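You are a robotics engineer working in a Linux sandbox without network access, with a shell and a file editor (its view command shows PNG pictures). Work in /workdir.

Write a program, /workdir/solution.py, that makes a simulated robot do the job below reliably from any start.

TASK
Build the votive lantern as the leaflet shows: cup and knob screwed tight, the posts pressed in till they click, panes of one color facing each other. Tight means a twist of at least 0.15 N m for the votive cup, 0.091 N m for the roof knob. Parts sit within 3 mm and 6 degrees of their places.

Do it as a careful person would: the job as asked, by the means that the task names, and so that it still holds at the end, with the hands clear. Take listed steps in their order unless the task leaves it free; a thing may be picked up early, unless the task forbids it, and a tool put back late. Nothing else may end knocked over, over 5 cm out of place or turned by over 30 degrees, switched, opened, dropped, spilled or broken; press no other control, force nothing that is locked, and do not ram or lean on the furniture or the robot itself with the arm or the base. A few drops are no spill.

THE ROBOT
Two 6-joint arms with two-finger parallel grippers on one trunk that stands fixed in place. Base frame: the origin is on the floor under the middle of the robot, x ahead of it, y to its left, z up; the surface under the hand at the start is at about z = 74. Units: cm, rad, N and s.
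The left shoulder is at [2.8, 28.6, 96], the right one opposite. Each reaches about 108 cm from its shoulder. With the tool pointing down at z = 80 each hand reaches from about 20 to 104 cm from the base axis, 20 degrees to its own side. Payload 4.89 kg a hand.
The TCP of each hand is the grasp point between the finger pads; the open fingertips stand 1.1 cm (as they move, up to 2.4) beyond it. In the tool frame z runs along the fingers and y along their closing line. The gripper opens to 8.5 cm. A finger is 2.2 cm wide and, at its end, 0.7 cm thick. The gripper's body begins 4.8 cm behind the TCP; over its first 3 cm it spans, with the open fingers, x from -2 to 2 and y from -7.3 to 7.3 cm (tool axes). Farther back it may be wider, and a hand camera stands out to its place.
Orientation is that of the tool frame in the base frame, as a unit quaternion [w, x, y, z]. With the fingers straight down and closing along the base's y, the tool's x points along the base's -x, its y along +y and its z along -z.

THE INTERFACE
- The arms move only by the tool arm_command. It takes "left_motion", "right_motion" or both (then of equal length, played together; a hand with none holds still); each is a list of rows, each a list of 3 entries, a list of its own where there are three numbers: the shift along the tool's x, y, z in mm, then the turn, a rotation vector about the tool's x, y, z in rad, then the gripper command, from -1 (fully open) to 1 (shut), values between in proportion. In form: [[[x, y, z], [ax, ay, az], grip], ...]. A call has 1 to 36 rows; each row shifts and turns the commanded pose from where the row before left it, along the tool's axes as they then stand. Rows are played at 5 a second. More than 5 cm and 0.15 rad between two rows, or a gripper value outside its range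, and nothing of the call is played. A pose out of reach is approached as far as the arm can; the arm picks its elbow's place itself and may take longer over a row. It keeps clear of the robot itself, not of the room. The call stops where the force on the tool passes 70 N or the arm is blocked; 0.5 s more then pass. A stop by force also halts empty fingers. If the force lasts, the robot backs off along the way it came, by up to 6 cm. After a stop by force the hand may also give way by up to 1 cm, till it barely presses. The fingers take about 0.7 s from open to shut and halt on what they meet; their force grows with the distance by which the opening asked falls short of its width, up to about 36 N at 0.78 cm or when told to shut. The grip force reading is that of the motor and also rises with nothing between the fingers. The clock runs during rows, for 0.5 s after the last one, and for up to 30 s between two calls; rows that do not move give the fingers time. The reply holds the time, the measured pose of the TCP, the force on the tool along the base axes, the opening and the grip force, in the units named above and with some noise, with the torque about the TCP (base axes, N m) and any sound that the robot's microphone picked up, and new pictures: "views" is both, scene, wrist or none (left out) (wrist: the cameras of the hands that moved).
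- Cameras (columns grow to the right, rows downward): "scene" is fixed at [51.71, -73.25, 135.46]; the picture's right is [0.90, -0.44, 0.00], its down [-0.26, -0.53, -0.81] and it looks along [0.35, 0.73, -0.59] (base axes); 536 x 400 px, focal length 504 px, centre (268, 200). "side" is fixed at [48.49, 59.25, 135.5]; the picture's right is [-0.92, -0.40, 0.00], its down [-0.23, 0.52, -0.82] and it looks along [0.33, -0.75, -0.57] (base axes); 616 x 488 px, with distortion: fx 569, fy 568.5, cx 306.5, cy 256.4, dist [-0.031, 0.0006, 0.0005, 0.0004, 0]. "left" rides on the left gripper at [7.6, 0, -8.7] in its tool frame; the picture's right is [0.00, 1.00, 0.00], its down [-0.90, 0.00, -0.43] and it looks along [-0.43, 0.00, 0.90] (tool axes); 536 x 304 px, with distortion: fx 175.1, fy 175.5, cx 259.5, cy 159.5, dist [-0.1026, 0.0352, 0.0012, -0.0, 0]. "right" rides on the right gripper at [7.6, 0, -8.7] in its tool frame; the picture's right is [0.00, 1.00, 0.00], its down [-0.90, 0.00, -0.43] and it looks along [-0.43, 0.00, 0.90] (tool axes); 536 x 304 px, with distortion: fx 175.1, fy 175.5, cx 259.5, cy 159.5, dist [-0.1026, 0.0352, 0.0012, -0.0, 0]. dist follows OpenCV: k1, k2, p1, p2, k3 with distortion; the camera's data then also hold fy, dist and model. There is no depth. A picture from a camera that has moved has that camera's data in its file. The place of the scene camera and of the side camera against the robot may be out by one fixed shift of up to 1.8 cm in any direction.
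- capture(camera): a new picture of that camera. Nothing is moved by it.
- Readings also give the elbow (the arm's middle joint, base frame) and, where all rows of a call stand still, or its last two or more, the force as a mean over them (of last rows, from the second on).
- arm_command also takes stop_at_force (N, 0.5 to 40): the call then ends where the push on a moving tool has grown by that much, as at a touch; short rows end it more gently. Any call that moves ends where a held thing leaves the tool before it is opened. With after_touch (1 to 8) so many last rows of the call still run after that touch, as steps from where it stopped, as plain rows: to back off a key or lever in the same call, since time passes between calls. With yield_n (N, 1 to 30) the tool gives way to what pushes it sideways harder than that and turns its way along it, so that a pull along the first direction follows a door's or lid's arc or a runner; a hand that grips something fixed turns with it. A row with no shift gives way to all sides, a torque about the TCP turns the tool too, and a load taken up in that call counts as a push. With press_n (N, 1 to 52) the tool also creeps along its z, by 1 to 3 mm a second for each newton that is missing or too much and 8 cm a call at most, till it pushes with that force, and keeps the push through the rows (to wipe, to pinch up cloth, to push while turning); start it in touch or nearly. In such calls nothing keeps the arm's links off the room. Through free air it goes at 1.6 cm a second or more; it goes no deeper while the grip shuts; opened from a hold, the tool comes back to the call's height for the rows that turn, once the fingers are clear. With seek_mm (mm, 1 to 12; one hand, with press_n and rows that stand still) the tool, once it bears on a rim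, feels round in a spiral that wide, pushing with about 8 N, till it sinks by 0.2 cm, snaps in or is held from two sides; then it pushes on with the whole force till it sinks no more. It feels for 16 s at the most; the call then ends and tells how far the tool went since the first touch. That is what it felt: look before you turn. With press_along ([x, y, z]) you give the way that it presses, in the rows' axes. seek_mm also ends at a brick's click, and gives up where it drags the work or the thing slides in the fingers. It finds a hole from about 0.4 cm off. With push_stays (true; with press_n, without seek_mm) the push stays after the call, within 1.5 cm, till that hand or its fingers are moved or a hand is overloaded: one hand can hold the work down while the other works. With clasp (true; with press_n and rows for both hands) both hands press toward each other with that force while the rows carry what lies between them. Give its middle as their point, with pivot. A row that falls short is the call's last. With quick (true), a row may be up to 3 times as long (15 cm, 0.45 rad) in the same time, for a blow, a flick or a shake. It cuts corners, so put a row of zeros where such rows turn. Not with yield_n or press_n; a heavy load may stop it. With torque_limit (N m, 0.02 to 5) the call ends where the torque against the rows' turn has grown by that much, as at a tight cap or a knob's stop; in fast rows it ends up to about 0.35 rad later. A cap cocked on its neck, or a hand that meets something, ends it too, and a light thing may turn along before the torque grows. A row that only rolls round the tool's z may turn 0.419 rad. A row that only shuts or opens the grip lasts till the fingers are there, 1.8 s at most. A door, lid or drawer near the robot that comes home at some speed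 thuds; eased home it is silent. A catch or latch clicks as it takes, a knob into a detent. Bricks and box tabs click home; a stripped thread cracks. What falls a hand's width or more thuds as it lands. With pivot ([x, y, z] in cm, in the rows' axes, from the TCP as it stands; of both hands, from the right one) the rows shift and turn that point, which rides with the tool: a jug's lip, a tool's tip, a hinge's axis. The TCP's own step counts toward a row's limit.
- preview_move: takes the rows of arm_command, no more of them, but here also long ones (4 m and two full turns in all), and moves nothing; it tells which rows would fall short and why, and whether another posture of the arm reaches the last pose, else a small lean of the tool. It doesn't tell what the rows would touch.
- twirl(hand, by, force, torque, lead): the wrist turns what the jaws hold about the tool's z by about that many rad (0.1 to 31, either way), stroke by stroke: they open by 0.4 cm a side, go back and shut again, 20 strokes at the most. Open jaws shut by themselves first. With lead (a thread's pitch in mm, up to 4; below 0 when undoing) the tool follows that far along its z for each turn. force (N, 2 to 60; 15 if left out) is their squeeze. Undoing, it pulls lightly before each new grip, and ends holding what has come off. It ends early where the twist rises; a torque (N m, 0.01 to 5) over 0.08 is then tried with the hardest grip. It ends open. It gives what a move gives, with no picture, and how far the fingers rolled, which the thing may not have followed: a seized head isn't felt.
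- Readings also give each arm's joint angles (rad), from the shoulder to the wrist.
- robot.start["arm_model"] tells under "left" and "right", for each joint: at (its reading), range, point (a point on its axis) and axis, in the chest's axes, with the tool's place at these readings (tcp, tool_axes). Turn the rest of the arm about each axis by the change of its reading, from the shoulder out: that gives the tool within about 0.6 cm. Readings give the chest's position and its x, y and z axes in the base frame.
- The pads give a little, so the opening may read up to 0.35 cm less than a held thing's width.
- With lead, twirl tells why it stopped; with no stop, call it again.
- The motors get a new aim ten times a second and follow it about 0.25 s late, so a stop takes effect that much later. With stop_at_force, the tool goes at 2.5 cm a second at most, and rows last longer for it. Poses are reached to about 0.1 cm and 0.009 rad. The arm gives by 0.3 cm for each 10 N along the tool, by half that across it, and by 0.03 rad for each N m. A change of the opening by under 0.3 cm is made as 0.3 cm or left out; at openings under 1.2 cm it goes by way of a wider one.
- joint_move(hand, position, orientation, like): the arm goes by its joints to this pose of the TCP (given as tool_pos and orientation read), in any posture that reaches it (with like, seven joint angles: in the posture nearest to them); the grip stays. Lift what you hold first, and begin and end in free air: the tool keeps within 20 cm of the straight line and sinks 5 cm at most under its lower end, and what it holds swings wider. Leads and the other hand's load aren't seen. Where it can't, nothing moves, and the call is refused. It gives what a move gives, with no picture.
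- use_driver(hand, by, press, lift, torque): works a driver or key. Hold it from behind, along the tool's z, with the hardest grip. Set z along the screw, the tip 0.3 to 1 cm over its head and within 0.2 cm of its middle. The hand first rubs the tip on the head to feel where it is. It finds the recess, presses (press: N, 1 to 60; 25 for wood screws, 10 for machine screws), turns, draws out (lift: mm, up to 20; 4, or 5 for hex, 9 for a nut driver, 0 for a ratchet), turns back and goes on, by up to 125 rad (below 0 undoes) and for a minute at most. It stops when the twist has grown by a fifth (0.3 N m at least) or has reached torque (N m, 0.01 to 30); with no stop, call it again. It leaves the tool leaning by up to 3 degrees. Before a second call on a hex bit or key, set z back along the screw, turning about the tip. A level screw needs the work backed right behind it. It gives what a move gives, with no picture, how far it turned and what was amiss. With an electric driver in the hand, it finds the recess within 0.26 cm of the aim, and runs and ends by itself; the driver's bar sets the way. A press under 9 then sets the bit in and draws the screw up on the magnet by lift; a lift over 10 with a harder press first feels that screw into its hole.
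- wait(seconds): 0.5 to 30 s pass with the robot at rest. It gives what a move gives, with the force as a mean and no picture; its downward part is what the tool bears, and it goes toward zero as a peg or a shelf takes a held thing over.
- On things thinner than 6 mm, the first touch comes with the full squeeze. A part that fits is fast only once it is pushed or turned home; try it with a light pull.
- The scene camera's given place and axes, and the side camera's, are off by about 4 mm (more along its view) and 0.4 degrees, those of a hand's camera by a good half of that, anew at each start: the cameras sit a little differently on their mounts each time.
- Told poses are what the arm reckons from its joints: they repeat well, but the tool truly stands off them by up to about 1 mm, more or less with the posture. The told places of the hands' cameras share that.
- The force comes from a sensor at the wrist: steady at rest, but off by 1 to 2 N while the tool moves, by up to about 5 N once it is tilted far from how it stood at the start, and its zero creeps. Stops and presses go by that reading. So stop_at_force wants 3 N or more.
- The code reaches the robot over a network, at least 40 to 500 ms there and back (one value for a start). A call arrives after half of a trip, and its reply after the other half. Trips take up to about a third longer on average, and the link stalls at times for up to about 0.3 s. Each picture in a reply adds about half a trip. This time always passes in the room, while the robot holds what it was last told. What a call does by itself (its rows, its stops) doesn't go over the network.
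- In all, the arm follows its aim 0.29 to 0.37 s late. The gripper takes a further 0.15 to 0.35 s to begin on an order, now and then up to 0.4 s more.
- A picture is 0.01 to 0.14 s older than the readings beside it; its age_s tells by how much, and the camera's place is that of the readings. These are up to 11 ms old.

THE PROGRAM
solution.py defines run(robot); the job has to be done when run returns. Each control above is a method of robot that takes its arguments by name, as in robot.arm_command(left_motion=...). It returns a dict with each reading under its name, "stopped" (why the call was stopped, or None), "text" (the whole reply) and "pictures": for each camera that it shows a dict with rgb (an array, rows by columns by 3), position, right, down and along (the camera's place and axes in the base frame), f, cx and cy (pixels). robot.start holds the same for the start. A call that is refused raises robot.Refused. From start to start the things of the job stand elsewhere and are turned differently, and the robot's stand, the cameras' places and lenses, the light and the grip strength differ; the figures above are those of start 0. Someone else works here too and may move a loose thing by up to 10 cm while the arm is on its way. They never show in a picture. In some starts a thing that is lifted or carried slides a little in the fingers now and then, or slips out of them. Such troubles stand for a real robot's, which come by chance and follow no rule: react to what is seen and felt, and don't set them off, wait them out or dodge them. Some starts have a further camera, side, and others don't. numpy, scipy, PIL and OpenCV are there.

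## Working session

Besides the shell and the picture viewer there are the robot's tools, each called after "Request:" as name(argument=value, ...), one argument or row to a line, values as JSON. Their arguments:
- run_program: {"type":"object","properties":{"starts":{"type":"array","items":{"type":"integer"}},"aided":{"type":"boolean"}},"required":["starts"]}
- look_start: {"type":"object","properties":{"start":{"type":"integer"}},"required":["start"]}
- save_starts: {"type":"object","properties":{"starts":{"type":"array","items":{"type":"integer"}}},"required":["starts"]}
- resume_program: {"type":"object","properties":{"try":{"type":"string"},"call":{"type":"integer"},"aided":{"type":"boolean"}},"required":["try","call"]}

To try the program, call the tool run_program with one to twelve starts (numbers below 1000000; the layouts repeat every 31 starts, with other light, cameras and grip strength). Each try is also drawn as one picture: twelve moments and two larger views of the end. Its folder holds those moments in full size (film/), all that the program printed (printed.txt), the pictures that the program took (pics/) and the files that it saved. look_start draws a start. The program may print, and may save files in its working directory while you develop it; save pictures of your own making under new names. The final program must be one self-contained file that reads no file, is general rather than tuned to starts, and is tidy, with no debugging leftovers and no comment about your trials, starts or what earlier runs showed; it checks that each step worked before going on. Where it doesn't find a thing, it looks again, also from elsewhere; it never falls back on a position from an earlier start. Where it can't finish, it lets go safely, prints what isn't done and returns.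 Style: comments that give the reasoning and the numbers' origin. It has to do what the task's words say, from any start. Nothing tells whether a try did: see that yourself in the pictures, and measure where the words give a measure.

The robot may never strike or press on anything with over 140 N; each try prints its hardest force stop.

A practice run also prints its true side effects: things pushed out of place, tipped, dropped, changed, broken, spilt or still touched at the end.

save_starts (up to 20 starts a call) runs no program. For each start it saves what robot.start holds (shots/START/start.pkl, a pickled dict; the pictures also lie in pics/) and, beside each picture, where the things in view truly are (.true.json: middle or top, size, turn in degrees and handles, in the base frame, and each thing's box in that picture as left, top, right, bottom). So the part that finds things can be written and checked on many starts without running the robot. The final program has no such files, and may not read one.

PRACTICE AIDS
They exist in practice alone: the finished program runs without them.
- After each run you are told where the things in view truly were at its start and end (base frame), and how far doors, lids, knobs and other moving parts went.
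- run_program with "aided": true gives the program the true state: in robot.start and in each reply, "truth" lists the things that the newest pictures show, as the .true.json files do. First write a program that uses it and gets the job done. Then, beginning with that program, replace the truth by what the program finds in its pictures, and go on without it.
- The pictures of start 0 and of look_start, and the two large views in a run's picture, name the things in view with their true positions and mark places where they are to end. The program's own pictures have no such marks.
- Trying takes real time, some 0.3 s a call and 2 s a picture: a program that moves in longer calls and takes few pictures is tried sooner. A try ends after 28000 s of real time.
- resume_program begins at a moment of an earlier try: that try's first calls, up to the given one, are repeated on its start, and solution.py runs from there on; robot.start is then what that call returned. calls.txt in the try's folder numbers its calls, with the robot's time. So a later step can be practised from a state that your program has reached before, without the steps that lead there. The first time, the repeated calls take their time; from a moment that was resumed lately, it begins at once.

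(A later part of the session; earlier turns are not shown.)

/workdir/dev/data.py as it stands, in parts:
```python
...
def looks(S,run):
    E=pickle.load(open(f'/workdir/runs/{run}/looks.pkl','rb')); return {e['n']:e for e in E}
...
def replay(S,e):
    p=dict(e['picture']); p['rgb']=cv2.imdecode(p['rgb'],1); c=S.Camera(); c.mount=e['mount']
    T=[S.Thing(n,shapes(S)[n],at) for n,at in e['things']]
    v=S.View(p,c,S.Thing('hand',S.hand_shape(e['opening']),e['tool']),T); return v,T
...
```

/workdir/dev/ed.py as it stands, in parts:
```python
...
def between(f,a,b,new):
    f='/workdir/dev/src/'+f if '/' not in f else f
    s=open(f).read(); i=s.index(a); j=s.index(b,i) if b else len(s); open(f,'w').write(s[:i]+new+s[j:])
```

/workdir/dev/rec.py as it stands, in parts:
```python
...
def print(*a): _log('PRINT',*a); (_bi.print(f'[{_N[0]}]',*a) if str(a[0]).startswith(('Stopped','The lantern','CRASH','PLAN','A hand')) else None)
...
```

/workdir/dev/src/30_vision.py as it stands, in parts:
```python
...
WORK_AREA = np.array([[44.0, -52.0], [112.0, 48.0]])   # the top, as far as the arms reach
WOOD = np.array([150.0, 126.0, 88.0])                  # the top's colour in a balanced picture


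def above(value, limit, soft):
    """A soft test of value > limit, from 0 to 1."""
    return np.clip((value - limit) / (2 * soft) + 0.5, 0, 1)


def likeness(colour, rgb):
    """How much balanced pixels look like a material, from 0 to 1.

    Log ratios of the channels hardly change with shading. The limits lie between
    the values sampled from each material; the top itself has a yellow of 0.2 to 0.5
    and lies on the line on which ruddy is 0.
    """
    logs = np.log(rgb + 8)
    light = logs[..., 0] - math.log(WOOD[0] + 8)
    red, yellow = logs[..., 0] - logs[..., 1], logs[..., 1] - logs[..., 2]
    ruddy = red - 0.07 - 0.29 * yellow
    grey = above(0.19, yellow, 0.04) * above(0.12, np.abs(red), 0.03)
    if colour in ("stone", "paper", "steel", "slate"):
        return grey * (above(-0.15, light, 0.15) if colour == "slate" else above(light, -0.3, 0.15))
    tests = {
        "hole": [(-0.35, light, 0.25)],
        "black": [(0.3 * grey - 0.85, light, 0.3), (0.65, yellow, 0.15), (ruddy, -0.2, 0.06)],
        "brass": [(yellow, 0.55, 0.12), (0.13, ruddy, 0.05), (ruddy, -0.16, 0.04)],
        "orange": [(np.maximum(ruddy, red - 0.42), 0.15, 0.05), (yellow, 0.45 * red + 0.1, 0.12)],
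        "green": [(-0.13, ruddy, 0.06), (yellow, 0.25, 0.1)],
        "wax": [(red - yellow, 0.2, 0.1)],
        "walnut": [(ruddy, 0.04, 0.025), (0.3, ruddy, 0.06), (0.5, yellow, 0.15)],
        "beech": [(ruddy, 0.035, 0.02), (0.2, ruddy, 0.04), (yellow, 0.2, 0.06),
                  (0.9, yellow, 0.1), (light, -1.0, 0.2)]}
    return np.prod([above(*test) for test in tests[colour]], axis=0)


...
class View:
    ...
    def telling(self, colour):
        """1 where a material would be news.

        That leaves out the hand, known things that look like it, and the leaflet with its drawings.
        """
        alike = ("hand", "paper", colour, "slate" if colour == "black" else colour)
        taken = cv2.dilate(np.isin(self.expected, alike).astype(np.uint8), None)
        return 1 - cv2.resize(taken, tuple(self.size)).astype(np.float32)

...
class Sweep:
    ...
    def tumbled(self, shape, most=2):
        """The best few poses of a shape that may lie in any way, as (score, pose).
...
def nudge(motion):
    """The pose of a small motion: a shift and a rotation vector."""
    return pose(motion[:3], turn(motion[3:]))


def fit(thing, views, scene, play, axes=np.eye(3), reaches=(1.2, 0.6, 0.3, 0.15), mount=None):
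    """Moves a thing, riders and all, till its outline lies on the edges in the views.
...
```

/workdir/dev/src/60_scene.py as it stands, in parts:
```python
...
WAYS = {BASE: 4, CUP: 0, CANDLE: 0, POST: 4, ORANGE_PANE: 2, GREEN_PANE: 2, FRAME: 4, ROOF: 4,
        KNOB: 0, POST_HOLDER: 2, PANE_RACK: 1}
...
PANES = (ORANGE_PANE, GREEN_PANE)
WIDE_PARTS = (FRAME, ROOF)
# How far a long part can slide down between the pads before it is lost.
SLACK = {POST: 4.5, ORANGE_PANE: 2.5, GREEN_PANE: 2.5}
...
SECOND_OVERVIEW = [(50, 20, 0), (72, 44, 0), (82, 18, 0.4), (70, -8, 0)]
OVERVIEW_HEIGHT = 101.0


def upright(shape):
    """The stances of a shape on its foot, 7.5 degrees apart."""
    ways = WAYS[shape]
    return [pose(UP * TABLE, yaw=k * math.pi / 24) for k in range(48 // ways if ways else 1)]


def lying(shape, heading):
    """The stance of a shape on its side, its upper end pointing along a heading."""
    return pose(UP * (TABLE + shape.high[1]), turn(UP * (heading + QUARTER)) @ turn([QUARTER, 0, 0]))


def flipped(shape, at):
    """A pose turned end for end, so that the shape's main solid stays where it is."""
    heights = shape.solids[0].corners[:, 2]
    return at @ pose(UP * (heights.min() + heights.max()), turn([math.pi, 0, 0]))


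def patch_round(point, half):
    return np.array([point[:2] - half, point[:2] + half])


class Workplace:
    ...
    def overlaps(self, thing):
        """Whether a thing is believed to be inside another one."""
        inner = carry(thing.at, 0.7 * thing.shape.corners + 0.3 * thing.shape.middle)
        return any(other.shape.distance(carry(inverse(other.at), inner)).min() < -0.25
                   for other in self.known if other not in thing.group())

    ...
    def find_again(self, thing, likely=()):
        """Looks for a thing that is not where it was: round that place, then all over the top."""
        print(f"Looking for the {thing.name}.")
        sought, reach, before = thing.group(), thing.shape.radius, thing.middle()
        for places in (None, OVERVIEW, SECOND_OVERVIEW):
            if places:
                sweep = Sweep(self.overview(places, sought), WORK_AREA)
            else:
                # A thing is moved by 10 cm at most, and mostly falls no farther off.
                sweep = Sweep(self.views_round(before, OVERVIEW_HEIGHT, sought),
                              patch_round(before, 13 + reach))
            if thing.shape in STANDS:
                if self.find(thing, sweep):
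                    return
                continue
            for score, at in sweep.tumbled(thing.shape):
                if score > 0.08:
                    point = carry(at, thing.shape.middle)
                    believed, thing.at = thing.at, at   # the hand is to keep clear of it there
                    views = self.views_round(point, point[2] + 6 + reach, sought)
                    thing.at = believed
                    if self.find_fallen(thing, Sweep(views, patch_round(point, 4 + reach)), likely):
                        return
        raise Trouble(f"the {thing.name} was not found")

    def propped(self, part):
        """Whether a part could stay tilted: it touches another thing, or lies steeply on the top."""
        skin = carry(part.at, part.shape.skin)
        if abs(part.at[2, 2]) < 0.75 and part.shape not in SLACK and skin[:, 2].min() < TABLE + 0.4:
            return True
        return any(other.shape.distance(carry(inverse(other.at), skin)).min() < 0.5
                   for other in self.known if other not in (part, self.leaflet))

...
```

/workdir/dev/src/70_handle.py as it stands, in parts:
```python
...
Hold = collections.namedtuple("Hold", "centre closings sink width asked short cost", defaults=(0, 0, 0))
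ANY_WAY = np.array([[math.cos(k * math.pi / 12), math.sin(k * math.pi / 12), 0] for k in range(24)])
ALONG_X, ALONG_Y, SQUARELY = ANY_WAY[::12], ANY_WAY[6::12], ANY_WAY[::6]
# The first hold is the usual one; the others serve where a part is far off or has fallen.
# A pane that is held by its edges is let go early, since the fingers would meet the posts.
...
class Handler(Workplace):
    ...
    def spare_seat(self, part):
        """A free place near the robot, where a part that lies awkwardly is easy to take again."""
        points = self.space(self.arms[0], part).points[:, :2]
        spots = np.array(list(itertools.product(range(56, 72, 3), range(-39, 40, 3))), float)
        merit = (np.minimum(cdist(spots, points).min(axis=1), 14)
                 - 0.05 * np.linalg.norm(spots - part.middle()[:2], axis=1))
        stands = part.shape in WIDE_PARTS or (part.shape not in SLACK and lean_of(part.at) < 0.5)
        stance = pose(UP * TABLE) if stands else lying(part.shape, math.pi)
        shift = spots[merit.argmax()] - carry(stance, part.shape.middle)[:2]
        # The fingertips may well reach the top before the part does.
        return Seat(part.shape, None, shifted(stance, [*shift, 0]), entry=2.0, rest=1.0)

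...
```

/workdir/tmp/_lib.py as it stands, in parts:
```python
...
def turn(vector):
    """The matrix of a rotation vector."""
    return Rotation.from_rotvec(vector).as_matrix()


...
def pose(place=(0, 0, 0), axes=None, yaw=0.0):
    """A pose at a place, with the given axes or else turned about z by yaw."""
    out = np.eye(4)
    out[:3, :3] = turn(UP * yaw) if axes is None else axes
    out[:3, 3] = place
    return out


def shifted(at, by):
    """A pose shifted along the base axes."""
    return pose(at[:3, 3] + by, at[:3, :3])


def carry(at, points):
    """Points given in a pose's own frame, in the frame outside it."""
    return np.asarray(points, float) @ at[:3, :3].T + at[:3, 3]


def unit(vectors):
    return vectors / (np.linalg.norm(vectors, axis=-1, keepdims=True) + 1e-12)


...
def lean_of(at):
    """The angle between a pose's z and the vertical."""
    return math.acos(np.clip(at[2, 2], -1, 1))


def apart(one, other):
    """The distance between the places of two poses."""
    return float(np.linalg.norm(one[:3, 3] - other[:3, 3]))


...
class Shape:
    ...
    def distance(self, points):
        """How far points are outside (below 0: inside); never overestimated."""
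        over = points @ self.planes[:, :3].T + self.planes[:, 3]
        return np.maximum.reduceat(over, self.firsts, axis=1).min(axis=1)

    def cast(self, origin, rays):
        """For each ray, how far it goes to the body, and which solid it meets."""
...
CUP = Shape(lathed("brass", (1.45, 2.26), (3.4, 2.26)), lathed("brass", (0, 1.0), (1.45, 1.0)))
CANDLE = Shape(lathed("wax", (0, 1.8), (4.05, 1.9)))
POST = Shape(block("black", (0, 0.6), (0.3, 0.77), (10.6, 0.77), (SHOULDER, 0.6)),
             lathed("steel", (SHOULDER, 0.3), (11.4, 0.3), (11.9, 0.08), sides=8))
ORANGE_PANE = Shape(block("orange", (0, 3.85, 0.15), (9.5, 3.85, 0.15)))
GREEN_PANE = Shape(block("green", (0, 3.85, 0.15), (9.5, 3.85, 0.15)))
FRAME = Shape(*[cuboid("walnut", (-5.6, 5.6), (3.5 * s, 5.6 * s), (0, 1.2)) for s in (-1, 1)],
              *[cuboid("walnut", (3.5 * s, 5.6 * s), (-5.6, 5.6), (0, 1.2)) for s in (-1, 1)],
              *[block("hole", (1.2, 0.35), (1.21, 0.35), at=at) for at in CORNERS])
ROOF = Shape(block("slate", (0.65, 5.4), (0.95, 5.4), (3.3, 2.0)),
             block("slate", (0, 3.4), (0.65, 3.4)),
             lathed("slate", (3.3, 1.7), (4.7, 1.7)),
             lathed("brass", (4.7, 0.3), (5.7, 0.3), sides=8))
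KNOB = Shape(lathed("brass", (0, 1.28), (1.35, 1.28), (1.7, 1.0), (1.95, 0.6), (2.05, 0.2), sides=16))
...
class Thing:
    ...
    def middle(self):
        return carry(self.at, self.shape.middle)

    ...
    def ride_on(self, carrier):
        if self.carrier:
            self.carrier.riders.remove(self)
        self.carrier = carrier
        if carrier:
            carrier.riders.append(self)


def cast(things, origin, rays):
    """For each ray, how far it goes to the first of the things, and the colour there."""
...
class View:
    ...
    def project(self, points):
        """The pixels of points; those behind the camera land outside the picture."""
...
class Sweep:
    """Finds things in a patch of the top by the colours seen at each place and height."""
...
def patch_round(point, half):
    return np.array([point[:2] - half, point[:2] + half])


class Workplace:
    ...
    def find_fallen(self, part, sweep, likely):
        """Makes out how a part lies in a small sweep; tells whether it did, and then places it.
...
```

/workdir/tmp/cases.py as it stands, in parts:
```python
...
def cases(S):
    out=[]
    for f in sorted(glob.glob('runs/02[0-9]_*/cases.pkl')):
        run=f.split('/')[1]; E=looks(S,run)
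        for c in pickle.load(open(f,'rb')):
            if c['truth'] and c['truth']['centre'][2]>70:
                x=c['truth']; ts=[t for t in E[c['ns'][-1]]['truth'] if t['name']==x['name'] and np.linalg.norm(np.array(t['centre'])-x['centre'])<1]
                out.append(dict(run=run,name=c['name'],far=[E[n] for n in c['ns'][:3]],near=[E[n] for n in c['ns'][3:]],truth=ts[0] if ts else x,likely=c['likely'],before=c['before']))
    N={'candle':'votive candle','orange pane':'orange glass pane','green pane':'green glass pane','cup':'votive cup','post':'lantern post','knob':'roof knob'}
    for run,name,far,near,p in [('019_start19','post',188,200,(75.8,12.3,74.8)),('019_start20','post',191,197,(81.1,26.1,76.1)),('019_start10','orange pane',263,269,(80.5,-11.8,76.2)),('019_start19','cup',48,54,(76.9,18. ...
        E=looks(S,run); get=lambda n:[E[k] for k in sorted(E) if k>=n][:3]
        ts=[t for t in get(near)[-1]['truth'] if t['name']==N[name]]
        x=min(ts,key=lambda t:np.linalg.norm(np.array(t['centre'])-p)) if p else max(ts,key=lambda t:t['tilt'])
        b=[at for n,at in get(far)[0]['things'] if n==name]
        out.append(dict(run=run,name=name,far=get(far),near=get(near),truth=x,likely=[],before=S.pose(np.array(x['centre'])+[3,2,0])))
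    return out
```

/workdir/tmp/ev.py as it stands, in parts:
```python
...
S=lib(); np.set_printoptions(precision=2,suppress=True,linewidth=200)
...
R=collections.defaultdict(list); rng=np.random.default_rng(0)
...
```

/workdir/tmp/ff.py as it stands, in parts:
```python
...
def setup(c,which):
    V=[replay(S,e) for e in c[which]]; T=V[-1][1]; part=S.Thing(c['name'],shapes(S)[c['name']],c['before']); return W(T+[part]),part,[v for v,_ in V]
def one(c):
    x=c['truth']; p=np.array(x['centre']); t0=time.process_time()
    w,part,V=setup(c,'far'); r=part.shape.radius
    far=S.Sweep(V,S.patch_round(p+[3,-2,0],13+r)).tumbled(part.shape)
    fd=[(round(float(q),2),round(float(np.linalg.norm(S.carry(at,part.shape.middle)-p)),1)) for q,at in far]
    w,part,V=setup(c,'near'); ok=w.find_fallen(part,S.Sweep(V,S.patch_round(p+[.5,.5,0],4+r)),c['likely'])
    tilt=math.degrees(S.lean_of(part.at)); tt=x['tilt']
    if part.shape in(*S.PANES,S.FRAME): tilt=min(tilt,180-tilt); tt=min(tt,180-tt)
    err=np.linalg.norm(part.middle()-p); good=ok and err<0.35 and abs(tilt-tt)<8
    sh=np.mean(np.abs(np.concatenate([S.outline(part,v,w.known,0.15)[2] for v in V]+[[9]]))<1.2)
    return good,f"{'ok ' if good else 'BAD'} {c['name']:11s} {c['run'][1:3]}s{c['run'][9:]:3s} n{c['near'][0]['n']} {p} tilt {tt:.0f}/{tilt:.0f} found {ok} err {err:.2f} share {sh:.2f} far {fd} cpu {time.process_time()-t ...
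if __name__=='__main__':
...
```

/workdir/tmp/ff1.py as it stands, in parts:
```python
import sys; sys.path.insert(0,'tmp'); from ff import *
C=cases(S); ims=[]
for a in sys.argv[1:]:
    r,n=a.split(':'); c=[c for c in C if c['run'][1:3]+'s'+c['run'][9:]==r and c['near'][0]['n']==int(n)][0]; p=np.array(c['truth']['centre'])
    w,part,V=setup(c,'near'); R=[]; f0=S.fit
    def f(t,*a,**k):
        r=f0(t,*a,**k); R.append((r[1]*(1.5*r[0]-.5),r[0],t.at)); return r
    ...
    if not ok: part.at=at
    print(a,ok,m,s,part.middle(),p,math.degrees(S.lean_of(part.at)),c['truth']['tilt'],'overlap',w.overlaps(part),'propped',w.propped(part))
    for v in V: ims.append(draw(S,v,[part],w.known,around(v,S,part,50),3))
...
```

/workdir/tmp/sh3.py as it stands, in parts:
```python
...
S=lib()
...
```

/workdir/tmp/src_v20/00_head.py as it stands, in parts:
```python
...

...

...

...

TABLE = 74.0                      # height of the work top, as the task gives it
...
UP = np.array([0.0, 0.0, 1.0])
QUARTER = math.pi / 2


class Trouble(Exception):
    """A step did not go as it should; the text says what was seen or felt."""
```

```bash
cd /workdir; cat tmp/tr.sh; for r in 25 27 28; do echo == $r; grep -E "PRINT|GRASP|fallen" runs/021_start$r/trace.txt | cut -c1-170 | head -48; done
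```

```text
#!/bin/sh
# tr.sh run from to [width] [extra grep -v]
awk -F'[][]' -v a=$2 -v b=$3 '{split($2,q," "); if(q[1]>=a && q[1]<=b) print}' runs/$1/trace.txt | grep -v "op [0-9.]* \[\]" | grep -v "${5:-zzzz}" | sed 's/array//g; s/arm_c//; s/^\[ *\([0-9]*\) *[0-9]*\]/\1/; s/ T \[[^]]*\]//; s/  */ /g; s/\[ /[/g; s/ cpu.*//; s/ yaw 0.0//; s/ tilt 0.0\/0//' | cut -c1-${4:-150}
== 25
[  0     0] PRINT PLAN {} {} [] ['cup', 'post', 'orange pane', 'knob']
[ 31    80] PRINT INJECTED LAY cup
[ 31    80] GRASP cup left [86.68 21.91 75.7 ] w 4.5 z 2.4 spare lean 0.75 spare 6.9 roll -1.1 cpu 5.0
[ 47   122] PRINT Looking for the cup.
[ 59   153]   fallen cup True [72.33 30.17 76.26] axis [-1.   -0.05  0.  ] err [ 0.03 -0.03 -0.04] yaw 0.0 tilt 90.0/90 cpu 4.0
[ 59   153] PRINT Looking for the cup.
[ 71   189]   fallen cup True [72.34 30.19 76.26] axis [-1.   -0.05  0.  ] err [ 0.04 -0.01 -0.04] yaw 0.0 tilt 90.0/90 cpu 3.7
[ 71   189] PRINT LAID cup err [ 0.04 -0.01 -0.04] yaw 0.0 tilt 90.0/90
[ 71   189] GRASP cup left [72.34 30.19 76.26] w 4.5 z 2.4 lean 0.75 spare 40.3 roll -0.0 cpu 0.7
[106   350] PRINT The cup is tight: 0.21 N m.
[110   356] GRASP candle left [66.82 11.56 76.02] w 3.8 z 3.3 lean 0.00 spare 24.6 roll 0.3 cpu 0.9
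[126   389] PRINT INJECTED LAY post
[126   389] GRASP post left [73.93 12.49 80.55] w 1.6 z 8.5 spare lean 0.75 spare 32.9 roll -0.2 cpu 1.0
[143   434] PRINT Looking for the post.
[155   465]   fallen post False [56.02  9.   75.77] axis [-1.  0.  0.] err [-0.08  0.    0.97] yaw -3.0 tilt 90.0/90 cpu 4.1
[161   485]   fallen post True [55.97  9.02 74.77] axis [-1.   -0.02  0.  ] err [-0.13  0.02 -0.03] yaw -1.6 tilt 90.0/90 cpu 3.9
[161   485] PRINT LAID post err [-0.13  0.02 -0.03] yaw -1.6 tilt 90.0/90
[161   485] GRASP post left [55.97  9.02 74.77] w 1.6 z 8.5 lean 0.75 spare 46.0 roll -0.4 cpu 0.9
[196   566] GRASP post left [79.24 12.35 80.55] w 1.6 z 8.5 lean 0.00 spare 12.7 roll -0.2 cpu 0.1
[218   617] GRASP post left [84.13 12.13 80.55] w 1.6 z 8.5 lean 0.15 spare 11.9 roll -0.2 cpu 0.1
[254   684] GRASP post left [89.17 11.9  80.55] w 1.6 z 8.5 lean 0.15 spare 7.1 roll -0.2 cpu 0.1
[281   736] PRINT The post stopped 1.0 cm over its seat; trying again.
[309   784] PRINT INJECTED LAY orange pane
[309   784] GRASP orange pane right [ 63.48 -30.12  79.35] w 7.6 z 8 spare lean 0.90 spare 44.9 roll 0.5 cpu 2.1
[326   832] PRINT Looking for the orange pane.
[340   871]   fallen orange pane True [ 65.78 -26.83  77.5 ] axis [-0.78  0.62 -0.04] err [-5.62  7.37 -1.8 ] yaw 8.7 tilt 92.4/0 cpu 3.0
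[340   871] PRINT Looking for the orange pane.
[353   910]   fallen orange pane False [ 65.78 -26.83  77.5 ] axis [-0.78  0.62 -0.04] err [-5.62  7.37 -1.8 ] yaw 8.7 tilt 92.4/0 cpu 4.5
[376   968]   fallen orange pane False [ 65.78 -26.83  77.5 ] axis [-0.78  0.62 -0.04] err [-5.62  7.37 -1.8 ] yaw 8.7 tilt 92.4/0 cpu 3.7
[382   987]   fallen orange pane False [ 65.78 -26.83  77.5 ] axis [-0.78  0.62 -0.04] err [-5.62  7.37 -1.8 ] yaw 8.7 tilt 92.4/0 cpu 4.0
[406  1057]   fallen orange pane False [ 65.78 -26.83  77.5 ] axis [-0.78  0.62 -0.04] err [-5.62  7.37 -1.8 ] yaw 8.7 tilt 92.4/0 cpu 3.9
[412  1077]   fallen orange pane False [ 65.78 -26.83  77.5 ] axis [-0.78  0.62 -0.04] err [-5.62  7.37 -1.8 ] yaw 8.7 tilt 92.4/0 cpu 3.7
[412  1077] PRINT Stopped: the orange pane was not found. Not done: the orange panes, the green panes, the frame, the roof, the knob.
== 27
[  0     0] PRINT PLAN {} {} [] ['cup', 'post', 'orange pane', 'knob']
[ 31    77] PRINT INJECTED LAY cup
[ 31    77] GRASP cup left [97.77 27.94 75.7 ] w 4.5 z 2.4 spare lean 0.75 spare 5.4 roll -1.7 cpu 2.0
[ 47   113] PRINT Looking for the cup.
[ 60   150]   fallen cup True [ 71.95 -26.56  75.91] axis [-0.75 -0.1   0.65] err [0.45 0.24 0.21] yaw 0.0 tilt 49.4/0 cpu 3.9
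[ 60   150] PRINT LAID cup err [0.45 0.24 0.21] yaw 0.0 tilt 49.4/0
[ 60   150] GRASP cup right [ 71.95 -26.56  75.91] w 4.5 z 2.4 lean 0.46 spare 36.1 roll -0.2 cpu 0.3
[ 78   189] PRINT Looking for the cup.
[ 90   216]   fallen cup True [75.33  3.43 79.9 ] axis [-0. -0. -1.] err [0.03 0.13 1.2 ] yaw 0.0 tilt 180.0/0 cpu 4.8
[ 90   216] GRASP none cup cpu 11.3
[ 90   216] GRASP cup right [75.33  3.43 79.9 ] w 4.5 z 2.4 spare lean 0.75 spare 19.0 roll 0.7 cpu 9.7
[105   274] PRINT Looking for the cup.
[117   303]   fallen cup True [ 60.9  -27.64  75.92] axis [-0.7  -0.28  0.65] err [0.4  0.26 0.22] yaw 0.0 tilt 49.3/0 cpu 3.7
[117   303] GRASP cup right [ 60.9  -27.64  75.92] w 4.5 z 2.4 lean 0.46 spare 47.9 roll -0.5 cpu 0.6
[135   342] PRINT Looking for the cup.
[147   369]   fallen cup True [75.21  3.31 79.9 ] axis [-0. -0. -1.] err [0.01 0.11 1.2 ] yaw 0.0 tilt 180.0/0 cpu 4.3
[147   369] GRASP none cup cpu 10.5
[147   369] GRASP cup right [75.21  3.31 79.9 ] w 4.5 z 2.4 spare lean 0.75 spare 14.3 roll 1.1 cpu 9.0
[162   426] PRINT Looking for the cup.
[174   455]   fallen cup True [ 60.44 -27.87  75.7 ] axis [-0. -0.  1.] err [-0.16  0.13 -0.  ] yaw 0.0 tilt 0.0/0 cpu 4.1
[174   455] GRASP cup right [ 60.44 -27.87  75.7 ] w 4.5 z 2.4 lean 0.00 spare 36.8 roll -0.1 cpu 0.3
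[223   617] PRINT The cup is tight: 0.20 N m.
[227   622] GRASP candle right [63.59 -9.03 76.02] w 3.8 z 3.3 lean 0.00 spare 26.3 roll -0.2 cpu 3.2
[229   629] PRINT Looking for the candle.
[241   657]   fallen candle True [ 70.3  -12.    76.03] axis [-0. -0.  1.] err [ 0.    0.2  -0.07] yaw 0.0 tilt 0.0/0 cpu 4.1
[241   657] GRASP candle right [ 70.3  -12.    76.03] w 3.8 z 3.3 lean 0.00 spare 21.7 roll -0.2 cpu 3.3
[257   693] PRINT INJECTED LAY post
[257   693] GRASP post left [65.2  26.3  80.55] w 1.6 z 8.5 spare lean 0.75 spare 47.0 roll 0.0 cpu 1.0
[275   743] PRINT Looking for the post.
[287   772]   fallen post False [59.81 -6.   75.77] axis [-1.  0.  0.] err [0.21 0.   0.97] yaw -1.0 tilt 90.0/90 cpu 3.9
[293   790]   fallen post True [59.7  -6.08 74.77] axis [-1.  0. -0.] err [ 0.1  -0.08 -0.03] yaw -1.1 tilt 90.0/90 cpu 3.7
[293   790] PRINT LAID post err [ 0.1  -0.08 -0.03] yaw -1.1 tilt 90.0/90
[293   790] GRASP post left [59.7  -6.08 74.77] w 1.6 z 8.5 lean 0.75 spare 32.4 roll -0.6 cpu 1.0
[328   861] GRASP post left [70.35 25.99 80.55] w 1.6 z 8.5 lean 0.00 spare 25.4 roll 0.0 cpu 0.1
[363   920] GRASP post left [75.39 25.66 80.55] w 1.6 z 8.5 lean 0.00 spare 20.4 roll 0.0 cpu 0.1
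[384   962] GRASP post left [80.35 25.36 80.55] w 1.6 z 8.5 lean 0.00 spare 15.5 roll 0.0 cpu 0.1
[404  1002] PRINT INJECTED LAY orange pane
[404  1002] GRASP orange pane right [ 80.9  -23.71  79.35] w 7.6 z 8 spare lean 0.90 spare 31.9 roll 2.9 cpu 1.3
[420  1046] PRINT Looking for the orange pane.
[449  1110]   fallen orange pane True [85.36 17.93 74.2 ] axis [-0.21 -0.88  0.43] err [-3.74 38.53 -5.1 ] yaw -4.0 tilt 64.3/0 cpu 4.0
[449  1110] PRINT Looking for the orange pane.
[461  1144]   fallen orange pane True [77.79 25.77 73.39] axis [0.75 0.02 0.66] err [-11.31  46.37  -5.91] yaw 82.3 tilt 48.6/0 cpu 3.8
[461  1144] PRINT LAID orange pane err [-11.31  46.37  -5.91] yaw 82.3 tilt 48.6/0
[461  1144] GRASP none orange pane cpu 0.6
[461  1144] GRASP none orange pane cpu 0.6
[461  1144] PRINT Looking for the orange pane.
[473  1180]   fallen orange pane False [77.79 25.77 73.39] axis [0.75 0.02 0.66] err [-11.31  46.37  -5.91] yaw 82.3 tilt 48.6/0 cpu 4.2
[479  1199]   fallen orange pane False [77.79 25.77 73.39] axis [0.75 0.02 0.66] err [-11.31  46.37  -5.91] yaw 82.3 tilt 48.6/0 cpu 3.2
== 28
[  0     0] PRINT PLAN {} {} [] ['cup', 'post', 'orange pane', 'knob']
[ 31    87] PRINT INJECTED LAY cup
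[ 31    87] GRASP cup left [66.21 -5.44 75.7 ] w 4.5 z 2.4 spare lean 0.75 spare 11.6 roll 1.3 cpu 11.3
[ 33   107] PRINT Looking for the cup.
[ 45   138]   fallen cup True [57.91 -3.21 75.7 ] axis [ 0. -0.  1.] err [ 0.11 -0.01 -0.  ] yaw 0.0 tilt 0.0/0 cpu 3.8
[ 45   138] GRASP cup left [57.91 -3.21 75.7 ] w 4.5 z 2.4 spare lean 0.75 spare 6.0 roll -0.2 cpu 9.8
[ 61   187] PRINT Looking for the cup.
[ 73   221]   fallen cup True [62.95 26.04 75.7 ] axis [-0.  0.  1.] err [-0.05  0.04 -0.  ] yaw 0.0 tilt 0.0/0 cpu 3.8
[ 73   221] PRINT Looking for the cup.
[ 85   259]   fallen cup True [62.92 26.   75.7 ] axis [-0. -0.  1.] err [-0.08 -0.   -0.  ] yaw 0.0 tilt 0.0/0 cpu 3.7
[ 85   259] PRINT LAID cup err [-0.08 -0.   -0.  ] yaw 0.0 tilt 0.0/0
[ 85   259] GRASP cup left [62.92 26.   75.7 ] w 4.5 z 2.4 lean 0.00 spare 33.8 roll -0.1 cpu 0.3
[124   427] PRINT The cup is tight: 0.22 N m.
[128   434] GRASP candle right [ 76.02 -36.39  76.02] w 3.8 z 3.3 lean 0.00 spare 22.4 roll -0.1 cpu 3.0
[149   485] PRINT INJECTED LAY post
[149   485] GRASP post right [65.8  11.56 80.55] w 1.6 z 8.5 spare lean 0.75 spare 22.1 roll 0.7 cpu 1.3
[166   533] PRINT Looking for the post.
[179   574]   fallen post False [56.94 27.   75.77] axis [-1.  0.  0.] err [ 0.04 -0.1   0.97] yaw 0.0 tilt 90.0/90 cpu 3.8
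[185   594]   fallen post True [56.91 27.1  74.77] axis [-1.    0.01 -0.  ] err [ 0.01  0.   -0.03] yaw -0.6 tilt 90.0/90 cpu 3.8
[185   594] PRINT LAID post err [ 0.01  0.   -0.03] yaw -0.6 tilt 90.0/90
[185   594] GRASP post left [56.91 27.1  74.77] w 1.6 z 8.5 lean 0.75 spare 56.3 roll -0.0 cpu 0.5
[187   604] PRINT Looking for the post.
[199   638]   fallen post False [56.91 27.1  74.77] axis [-1.    0.01 -0.  ] err [ 0.01  0.   -0.03] yaw -0.6 tilt 90.0/90 cpu 3.7
[205   658]   fallen post True [56.91 27.09 74.77] axis [-1.    0.01 -0.  ] err [ 0.01 -0.01 -0.03] yaw -0.6 tilt 90.0/90 cpu 3.8
[205   658] GRASP post left [56.91 27.09 74.77] w 1.6 z 8.5 lean 0.75 spare 56.3 roll -0.0 cpu 0.5
[207   668] PRINT Looking for the post.
[219   702]   fallen post False [56.91 27.09 74.77] axis [-1.    0.01 -0.  ] err [ 0.01 -0.01 -0.03] yaw -0.6 tilt 90.0/90 cpu 4.1
[225   723]   fallen post True [56.94 27.1  74.77] axis [-1.    0.01 -0.  ] err [ 0.04 -0.   -0.03] yaw -0.6 tilt 90.0/90 cpu 3.8
[225   723] GRASP post left [56.94 27.1  74.77] w 1.6 z 8.5 lean 0.75 spare 56.3 roll -0.0 cpu 0.5
[227   733] PRINT Looking for the post.
[239   767]   fallen post False [56.94 27.1  74.77] axis [-1.    0.01 -0.  ] err [ 0.04 -0.   -0.03] yaw -0.6 tilt 90.0/90 cpu 3.8
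[245   787]   fallen post True [56.91 27.09 74.77] axis [-1.    0.01 -0.  ] err [ 0.01 -0.01 -0.03] yaw -0.5 tilt 90.0/90 cpu 3.8
[245   787] GRASP post left [56.91 27.09 74.77] w 1.6 z 8.5 lean 0.75 spare 56.3 roll -0.0 cpu 0.5
[247   797] PRINT Looking for the post.
[259   831]   fallen post False [56.91 27.09 74.77] axis [-1.    0.01 -0.  ] err [ 0.01 -0.01 -0.03] yaw -0.5 tilt 90.0/90 cpu 3.7
[265   852]   fallen post True [56.91 27.11 74.77] axis [-1.    0.01 -0.  ] err [ 0.01  0.01 -0.03] yaw -0.5 tilt 90.0/90 cpu 3.7
[265   852] GRASP post left [56.91 27.11 74.77] w 1.6 z 8.5 lean 0.75 spare 56.3 roll -0.0 cpu 0.5
[267   862] PRINT Looking for the post.
[279   896]   fallen post False [56.91 27.11 74.77] axis [-1.    0.01 -0.  ] err [ 0.01  0.01 -0.03] yaw -0.5 tilt 90.0/90 cpu 4.0
[285   916]   fallen post True [56.93 27.11 74.77] axis [-1.    0.01 -0.  ] err [ 0.03  0.01 -0.03] yaw -0.6 tilt 90.0/90 cpu 3.7
[285   916] GRASP post left [56.93 27.11 74.77] w 1.6 z 8.5 lean 0.75 spare 56.3 roll -0.0 cpu 0.5
[287   926] PRINT Looking for the post.
[299   960]   fallen post False [56.93 27.11 74.77] axis [-1.    0.01 -0.  ] err [ 0.03  0.01 -0.03] yaw -0.6 tilt 90.0/90 cpu 3.8
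[305   980]   fallen post True [56.93 27.11 74.77] axis [-1.    0.01 -0.  ] err [ 0.03  0.01 -0.03] yaw -0.6 tilt 90.0/90 cpu 3.7
[305   980] PRINT Trouble: the post could not be made out from close by.
[306   986] GRASP post left [56.93 27.11 74.77] w 1.6 z 8.5 lean 0.75 spare 56.3 roll -0.0 cpu 0.5
[308   992] PRINT Looking for the post.
[320  1026]   fallen post False [56.93 27.11 74.77] axis [-1.    0.01 -0.  ] err [ 0.03  0.01 -0.03] yaw -0.6 tilt 90.0/90 cpu 4.1
```

```bash
cd /workdir; export OMP_NUM_THREADS=1; sh tmp/tr.sh 021_start25 320 412 220 | grep -E "tumbled|TRUTH|seen"; sh tmp/tr.sh 021_start28 166 206 220 | grep -E "tumbled|TRUTH|refit"; python3 tmp/sh3.py 4 2 75 021_start25:57.5,9,74.1:330,332,334,360 021_start28:56.9,27.1,74.8:175,177,187,183 021_start27:71.5,-26.8,75.7:56,58,60 021_start27:75.3,3.4,78.7:88
```

```text
326 TRUTH new place orange glass pane [57.5, 9.0, 74.1] 90.0 90
326 seen orange pane False 0.22/116 err [0.01 0. 1.05] tilt 90.0/90
334 tumbled [(0.13, ([72.3 , 12.12, 78.56]), ([0.4 , -0.14, -0.91])), (0.07, ([71.8 , 13.66, 89.67]), ([0.99, -0.05, -0.11]))]
340 tumbled [(0.09, ([74.25, 12.21, 78.44]), ([0.52, 0.23, -0.82]))]
347 tumbled [(0.09, ([71.2 , -16.28, 82.2 ]), ([0.81, -0.44, -0.38])), (0.07, ([81.6 , -11.45, 82.19]), ([-0.64, 0.23, 0.74]))]
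353 tumbled [(0.07, ([72.86, -17.15, 83.09]), ([0.03, -0.3 , 0.96]))]
370 tumbled [(0.12, ([79.62, 11.91, 76.24]), ([0.69, -0.6 , -0.41])), (0.08, ([106.48, 19.66, 91.79]), ([-0.71, -0.57, 0.42]))]
376 tumbled [(0.11, ([86.37, 12.85, 79.92]), ([0.28, -0.33, -0.9 ]))]
382 tumbled [(0.11, ([112.86, 20.37, 87. ]), ([-0.63, -0.31, 0.71]))]
399 tumbled [(0.14, ([107.63, 26. , 93.23]), ([0.99, 0.1 , 0.02])), (0.13, ([76.32, 9.59, 75.29]), ([0.99, -0.14, 0.06]))]
406 tumbled [(0.1, ([114.15, 19.86, 85.8 ]), ([0.65, 0.27, -0.71]))]
412 tumbled [(0.12, ([79.08, 12.4 , 76.45]), ([-0.78, -0.1 , 0.62]))]
166 TRUTH new place lantern post [56.9, 27.1, 74.8] -90.0 90
173 tumbled [(0.77, ([39.09, 18.56, 80.23]), ([0.11, -0.17, 0.98])), (0.78, ([58.16, 27.07, 74.82]), ([1. , -0.02, 0.03]))]
179 tumbled [(0.26, ([29.84, 17.54, 79.88]), ([0.03, -0.33, 0.94]))]
185 tumbled [(0.84, ([58.04, 27.06, 74.81]), ([1. , -0.01, 0.04]))]
187 refit post q 0.25/103 moved [0. 0.] err [0.01 0. -0.03] yaw -0.6 tilt 90.0/90
193 tumbled [(0.77, ([39.1 , 18.71, 80.28]), ([0.12, -0.19, 0.97])), (0.78, ([58.07, 27.03, 74.84]), ([1. , -0.03, 0.02]))]
199 tumbled [(0.26, ([29.85, 17.47, 79.73]), ([0.02, -0.27, 0.96]))]
205 tumbled [(0.82, ([56.86, 27.03, 74.79]), ([-1. , 0.02, 0.04]))]
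```

View /workdir/tmp/a.png

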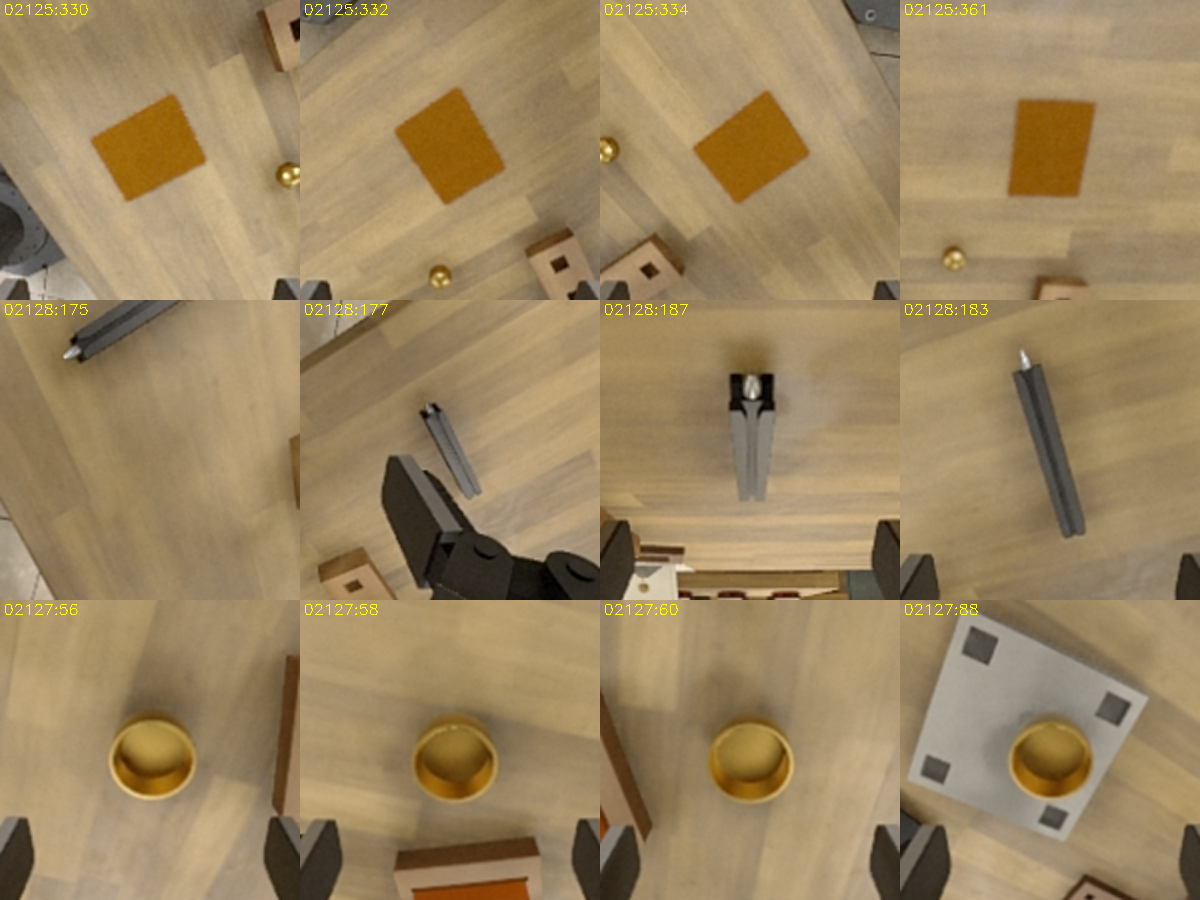

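```bash
cd /workdir; export OMP_NUM_THREADS=1; cat > tmp/e.py <<'E'
import sys; sys.path.insert(0,'dev'); from ed import *
sub('/workdir/tmp/cases.py',"('019_start24','post',153,159,None)","('021_start27','cup',50,56,(71.5,-26.8,75.7)),('021_start27','cup',80,86,(75.3,3.4,78.7)),('021_start27','cup',107,113,(60.5,-27.9,75.7)),('021_start27','cup',137,143,(75.3,3.4,78.7)),('021_start25','cup',49,55,(72.3,30.2,76.3)),('021_start25','orange pane',330,330,(57.5,9,74.1)),('021_start28','post',169,181,(56.9,27.1,74.8))")
E
python3 tmp/e.py; cat > tmp/t.py <<'E'
import sys; sys.path.insert(0,'tmp'); from ff import *
for run,p,ns in [('021_start25',(57.5,9,74.1),(330,361)),('021_start27',(66,-27,74.1),(423,425,427)),('021_start28',(57.2,-39,74.1),(700,710,720,730,740,750,760,770))]:
    E=looks(S,run)
    for n in ns:
        v,T=replay(S,E[min(k for k in E if k>=n)]); q=v.project(np.array([p]))[0].round().astype(int)
        if (q>5).all() and (q<v.size-5).all():
            L=np.log(np.median(v.rgb[q[1]-4:q[1]+5,q[0]-4:q[0]+5].reshape(-1,3),0)+8); print(run,n,np.array([L[0]-np.log(158),L[0]-L[1],L[1]-L[2]]))
for c in cases(S):
    if c['name']!='cup': continue
    w,part,V=setup(c,'near'); p=np.array(c['truth']['centre']); R=[]; f0=S.fit
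    def f(t,*a,**k):
        r=f0(t,*a,**k); R.append((round(r[1]*(1.5*r[0]-.5)),round(float(r[0]),2),r[1],round(math.degrees(S.lean_of(t.at))),round(float(np.linalg.norm(t.middle()-p)),1))); return r
    S.fit=f; ok=w.find_fallen(part,S.Sweep(V,S.patch_round(p+[.5,.5,0],4+part.shape.radius)),c['likely']); S.fit=f0
    print(c['run'],c['truth']['tilt'],'best',max(R),'true',max([r for r in R if abs(r[3]-c['truth']['tilt'])<(.5 if c['truth']['tilt']==0 else 6) and r[4]<.4] or [None]),'wrong',max([r for r in R if abs(r[3]-c['truth']['tilt'])>20]))
E
python3 tmp/t.py
```

```text
021_start25 330 [-0.1   0.49  1.93]
021_start25 361 [-0.22  0.53  1.89]
021_start27 423 [-0.17  0.53  1.96]
021_start27 425 [-0.17  0.52  2.07]
021_start27 427 [-0.17  0.52  2.06]
021_start28 710 [-0.    0.72  2.26]
021_start28 720 [-0.19  0.54  2.01]
021_start28 730 [-0.11  0.44  1.08]
021_start28 740 [-0.09  0.49  1.87]
021_start28 770 [-0.08  0.5   2.01]
020_start25 0 best (148, 0.86, 187, 169, 1.4) true (117, 0.77, 180, 0, 0.1) wrong (148, 0.86, 187, 169, 1.4)
020_start27 54 best (148, 0.83, 199, 52, 0.2) true (148, 0.83, 199, 52, 0.2) wrong (119, 0.73, 201, 128, 1.5)
020_start28 0 best (145, 0.85, 187, 170, 1.4) true (136, 0.86, 172, 0, 0.0) wrong (145, 0.85, 187, 170, 1.4)
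020_start29 0 best (148, 0.87, 186, 171, 1.8) true (97, 0.69, 180, 0, 0.2) wrong (148, 0.87, 186, 171, 1.8)
020_start30 87 best (134, 0.76, 211, 86, 0.2) true (134, 0.76, 211, 86, 0.2) wrong (92, 0.66, 185, 40, 0.4)
020_start31 0 best (134, 0.8, 191, 168, 1.4) true (126, 0.8, 180, 0, 0.1) wrong (134, 0.8, 191, 168, 1.4)
020_start34 0 best (152, 0.89, 180, 9, 0.2) true (142, 0.86, 180, 0, 0.0) wrong (152, 0.86, 191, 167, 1.6)
020_start37 0 best (132, 0.82, 180, 12, 0.1) true (120, 0.78, 180, 0, 0.1) wrong (127, 0.79, 187, 162, 1.5)
019_start19 57 best (150, 0.88, 181, 54, 0.2) true (150, 0.88, 181, 54, 0.2) wrong (121, 0.72, 206, 126, 1.3)
019_start19 0 best (142, 0.86, 180, 8, 0.3) true (124, 0.79, 180, 0, 0.2) wrong (136, 0.82, 187, 170, 1.3)
018_start10 0 best (141, 0.86, 180, 10, 0.2) true (114, 0.76, 180, 0, 0.3) wrong (140, 0.85, 182, 176, 1.3)
021_start27 0 best (152, 0.89, 180, 9, 0.4) true (102, 0.71, 180, 0, 0.2) wrong (140, 0.84, 185, 169, 1.2)
021_start27 0 best (136, 0.84, 180, 11, 0.3) true (115, 0.76, 178, 0, 0.2) wrong (127, 0.8, 181, 166, 1.2)
021_start27 0 best (158, 0.92, 180, 12, 0.3) true (93, 0.68, 180, 0, 0.1) wrong (141, 0.84, 186, 169, 1.2)
021_start27 0 best (130, 0.82, 179, 11, 0.3) true (125, 0.8, 179, 0, 0.2) wrong (123, 0.79, 180, 176, 1.2)
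021_start25 90 best (151, 0.8, 214, 87, 0.1) true (151, 0.8, 214, 87, 0.1) wrong (87, 0.63, 193, 56, 0.6)
```

```bash
cd /workdir; export OMP_NUM_THREADS=1; cat > tmp/e.py <<'E'
import sys; sys.path.insert(0,'dev'); from ed import *
sub('30_vision.py','''"orange": [(np.maximum(ruddy, red - 0.42), 0.15, 0.05),''','''"orange": [(np.maximum(ruddy, red - 0.25 - 0.25 * above(1.5, yellow, 0.3)), 0.15, 0.05),''')
sub('30_vision.py','''        alike = ("hand", "paper", colour, "slate" if colour == "black" else colour)
''','''        alike = ("hand", "paper", colour, *LOOK_ALIKES.get(colour, ()))
''')
sub('30_vision.py','''# the top's colour in a balanced picture
''','''# the top's colour in a balanced picture
LOOK_ALIKES = {"black": ["slate"], "orange": ["brass"], "brass": ["orange"]}
''')
between('60_scene.py','def upright(shape)','def flipped','''def upright(shape):
    """The stances of a shape on its foot, 7.5 degrees apart."""
    ways = WAYS[shape]
    return [pose(UP * TABLE, yaw=k * math.pi / 24) for k in range(48 // ways if ways else 1)]


def tipped(shape, tilt, heading, middle):
    """The pose of a shape on the top with its middle over a point, tipped toward a heading."""
    axes = turn(UP * (heading + QUARTER)) @ turn([tilt, 0, 0])
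    place = middle - axes @ shape.middle
    return pose([*place[:2], TABLE - (shape.corners @ axes[2]).min()], axes)


''')
sub('60_scene.py','''    return np.array([point[:2] - half, point[:2] + half])
''','''    """A square patch, as far as it lies on the top."""
    middle = np.clip(point[:2], *WORK_AREA)
    return np.clip([middle - half, middle + half], *WORK_AREA)
''')
sub('60_scene.py','''# How far a long part can slide''','''# The tilts at which parts come to rest; the cup can lie on its stem and the edge of its bowl.
RESTS = {CUP: (0, 0.95, QUARTER, math.pi), CANDLE: (0, QUARTER), KNOB: (0, QUARTER, math.pi),
         POST: (0, QUARTER), ORANGE_PANE: (0, QUARTER), GREEN_PANE: (0, QUARTER), FRAME: (0,), ROOF: (0,)}
# How far a long part can slide''')
between('60_scene.py','    def propped(self',None,'''    def could_lean(self, part):
        """Whether a part could stay as it is believed to be tilted, against another thing.

        A round part's outline hardly tells a slight tilt, and no post stands on its pin.
        """
        if part.at[2, 2] ** 2 > 0.8 and not WAYS[part.shape] or part.at[2, 2] < -0.7 and part.shape is POST:
            return False
        skin = carry(part.at, part.shape.skin)
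        return any(other.shape.distance(carry(inverse(other.at), skin)).min() < 0.5
                   for other in self.known if other not in (part, self.leaflet))

    def resting_poses(self, part, rough):
        """The ways in which a part can rest near a rough pose, on the top or on another thing."""
        shape, middle = part.shape, carry(rough, part.shape.middle)
        others = [thing for thing in self.known if thing is not part]
        depth = np.median(cast(others, middle + UP * 50, unit(ANY_WAY - UP * 50))[0])
        for tilt, height in itertools.product(RESTS[shape], {0, max(middle[2] + 50 - depth - TABLE, 0)}):
            if tilt % math.pi == 0:
                headings = [math.atan2(rough[1, 0], rough[0, 0]) - QUARTER]
            else:
                step = QUARTER if shape in SLACK else math.pi / 6
                headings = math.atan2(rough[1, 2], rough[0, 2]) + np.arange(0, 6.2, step)
            for heading in headings:
                yield shifted(tipped(shape, tilt, heading, middle), UP * height)

    def find_fallen(self, part, sweep, likely):
        """Makes out how a part lies in a small sweep; tells whether it did, and then places it.

        The outline is fitted from many poses: the likely ones, such as the part's seats, which
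        count for most; those in which it can rest; and tilted ones, by trial and error.
        """
        shape, before, results = part.shape, part.at, []
        seated, resting = (0.1, 0.1, 0, 0, 0, 0.01), (0.5, 0.5, 0, 0, 0, 0.15)
        tilted = (0.8, 0.8, 0.8, 0.3, 0.3, 0.3)

        def attempt(at, play, weight):
            part.at = at
            share, tried = fit(part, sweep.views, self.known, play)
            if play is seated:
                sound = apart(at, part.at) < 0.4
            else:   # hollows aren't modelled, so a very good fit may overlap another thing
                sound = (share > 0.8 or not self.overlaps(part)) and (play is resting or self.could_lean(part))
            # Found edges count for the pose, and missed ones half as much against it.
            results.append((weight * tried * (1.5 * share - 0.5), sound and share > 0.5, part.at))
            results.sort(key=lambda result: -result[0])

        for at in likely:
            attempt(at, seated, 1.5)
        score, rough = sweep.tumbled(shape, most=1)[0]
        if score > LEAST_SCORE:
            for at in self.resting_poses(part, rough):
                attempt(at, resting, 1.4 if at[2, 2] > 0.99 and not WAYS[shape] else 1.2)
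            random, centre = np.random.default_rng(0), pose(shape.middle)
            for k in range(120):
                at = rough if k < 8 else results[random.integers(3)][2]
                at = flipped(shape, at) if k % 2 else at
                motion = random.normal(size=6) * np.repeat([0.5, 1.3 / shape.radius], 3) * (k > 3)
                motion[4] += QUARTER * (shape in PANES and k % 4 > 1)   # a pane is nearly square
                attempt(at @ centre @ nudge(motion) @ inverse(centre), tilted, 1.0)
        best = next((at for merit, sound, at in results
                     if sound and merit > max(10, 0.7 * results[0][0])), None)
        part.at = before if best is None else best
        if best is None:
            return False
        # These look the same end for end: the upper end is taken to be the higher or nearer one.
        if shape in (*PANES, FRAME, CANDLE) and best[:3, 2] @ [-1, 0, 3] < 0:
            part.at = flipped(shape, best)
        part.ride_on(None)
        return True
''')
sub('60_scene.py','if score > 0.08:','if score > LEAST_SCORE or likely and not places:')
sub('60_scene.py','''OVERVIEW_HEIGHT = 101.0
''','''OVERVIEW_HEIGHT = 101.0
LEAST_SCORE = 0.3   # in Sweep.tumbled, a part in plain sight scores over 0.6, stray colour under 0.2
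''')
sub('70_handle.py','''ANY_WAY = np.array([[math.cos(k * math.pi / 12), math.sin(k * math.pi / 12), 0] for k in range(24)])
ALONG_X, ALONG_Y, SQUARELY = ANY_WAY[::12], ANY_WAY[6::12], ANY_WAY[::6]
''','')
sub('00_head.py','''QUARTER = math.pi / 2
''','''QUARTER = math.pi / 2
ANY_WAY = np.array([[math.cos(k * math.pi / 12), math.sin(k * math.pi / 12), 0] for k in range(24)])
ALONG_X, ALONG_Y, SQUARELY = ANY_WAY[::12], ANY_WAY[6::12], ANY_WAY[::6]   # level directions
''')
between('70_handle.py','        stance = pose(UP * TABLE) if stands','        # The fingertips may','''        stance = tipped(part.shape, 0 if stands else QUARTER, math.pi, np.r_[spots[merit.argmax()], 0])
''')
sub('70_handle.py','shifted(stance, [*shift, 0]), entry','stance, entry')
sub('/workdir/tmp/ff1.py',"'propped',w.propped(part)","'propped',w.could_lean(part)")
sub('/workdir/tmp/ff.py',"    w,part,V=setup(c,'near'); ok=","    w,part,V=setup(c,'near'); fd.append(round(float(S.Sweep(V,S.patch_round(p+[.5,.5,0],4+r)).tumbled(part.shape,1)[0][0]),2)); SC=fd.pop(); ok=")
sub('/workdir/tmp/ff.py',"far {fd} cpu","far {fd} near {SC} cpu")
sub('/workdir/tmp/ff.py',",min(d for q,d in fd if q>0.08 or 1)<3",",min([d for q,d in fd if q>0.45] or [9])<5 and SC>0.5")
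E
python3 tmp/e.py; python3 tmp/col3.py | sed -n '1p;3,4p'; time python3 tmp/ff.py bad
```

```text
           table   brass  orange   green     wax  walnut   beech   black   slate   stone
brass       0.02    0.78    0.08    0.01    0.00    0.00    0.09    0.00    0.00    0.00
orange      0.00    0.14    0.88    0.01    0.00    0.21    0.08    0.05    0.02    0.00
BAD cup         21s27  n113 [ 60.5 -27.9  75.7] tilt 0/54 found True err 0.60 share 0.69 far [(0.97, 0.5), (0.6, 5.4)] near 0.96 cpu 4
BAD cup         21s27  n143 [75.2  3.2 78.7] tilt 0/33 found True err 0.45 share 0.69 far [(0.92, 0.7), (0.47, 5.2)] near 0.91 cpu 5
BAD frame       20s27  n110 [80.6 15.7 75.5] tilt 9/0 found False err 0.99 share 0.29 far [(0.85, 0.3), (0.41, 11.4)] near 0.76 cpu 8
ok  green pane  20s29  n135 [ 87.7 -25.5  79.3] tilt 0/0 found True err 0.15 share 0.72 far [(0.39, 2.2), (0.05, 10.4)] near 0.5 cpu 5
BAD green pane  18s2   n271 [ 97.3 -24.6  79.3] tilt 0/0 found True err 0.58 share 0.84 far [(0.78, 1.0), (0.16, 11.2)] near 0.75 cpu 5
73 of 77
real	3m21.530s
user	6m33.910s
sys	0m0.665s
```

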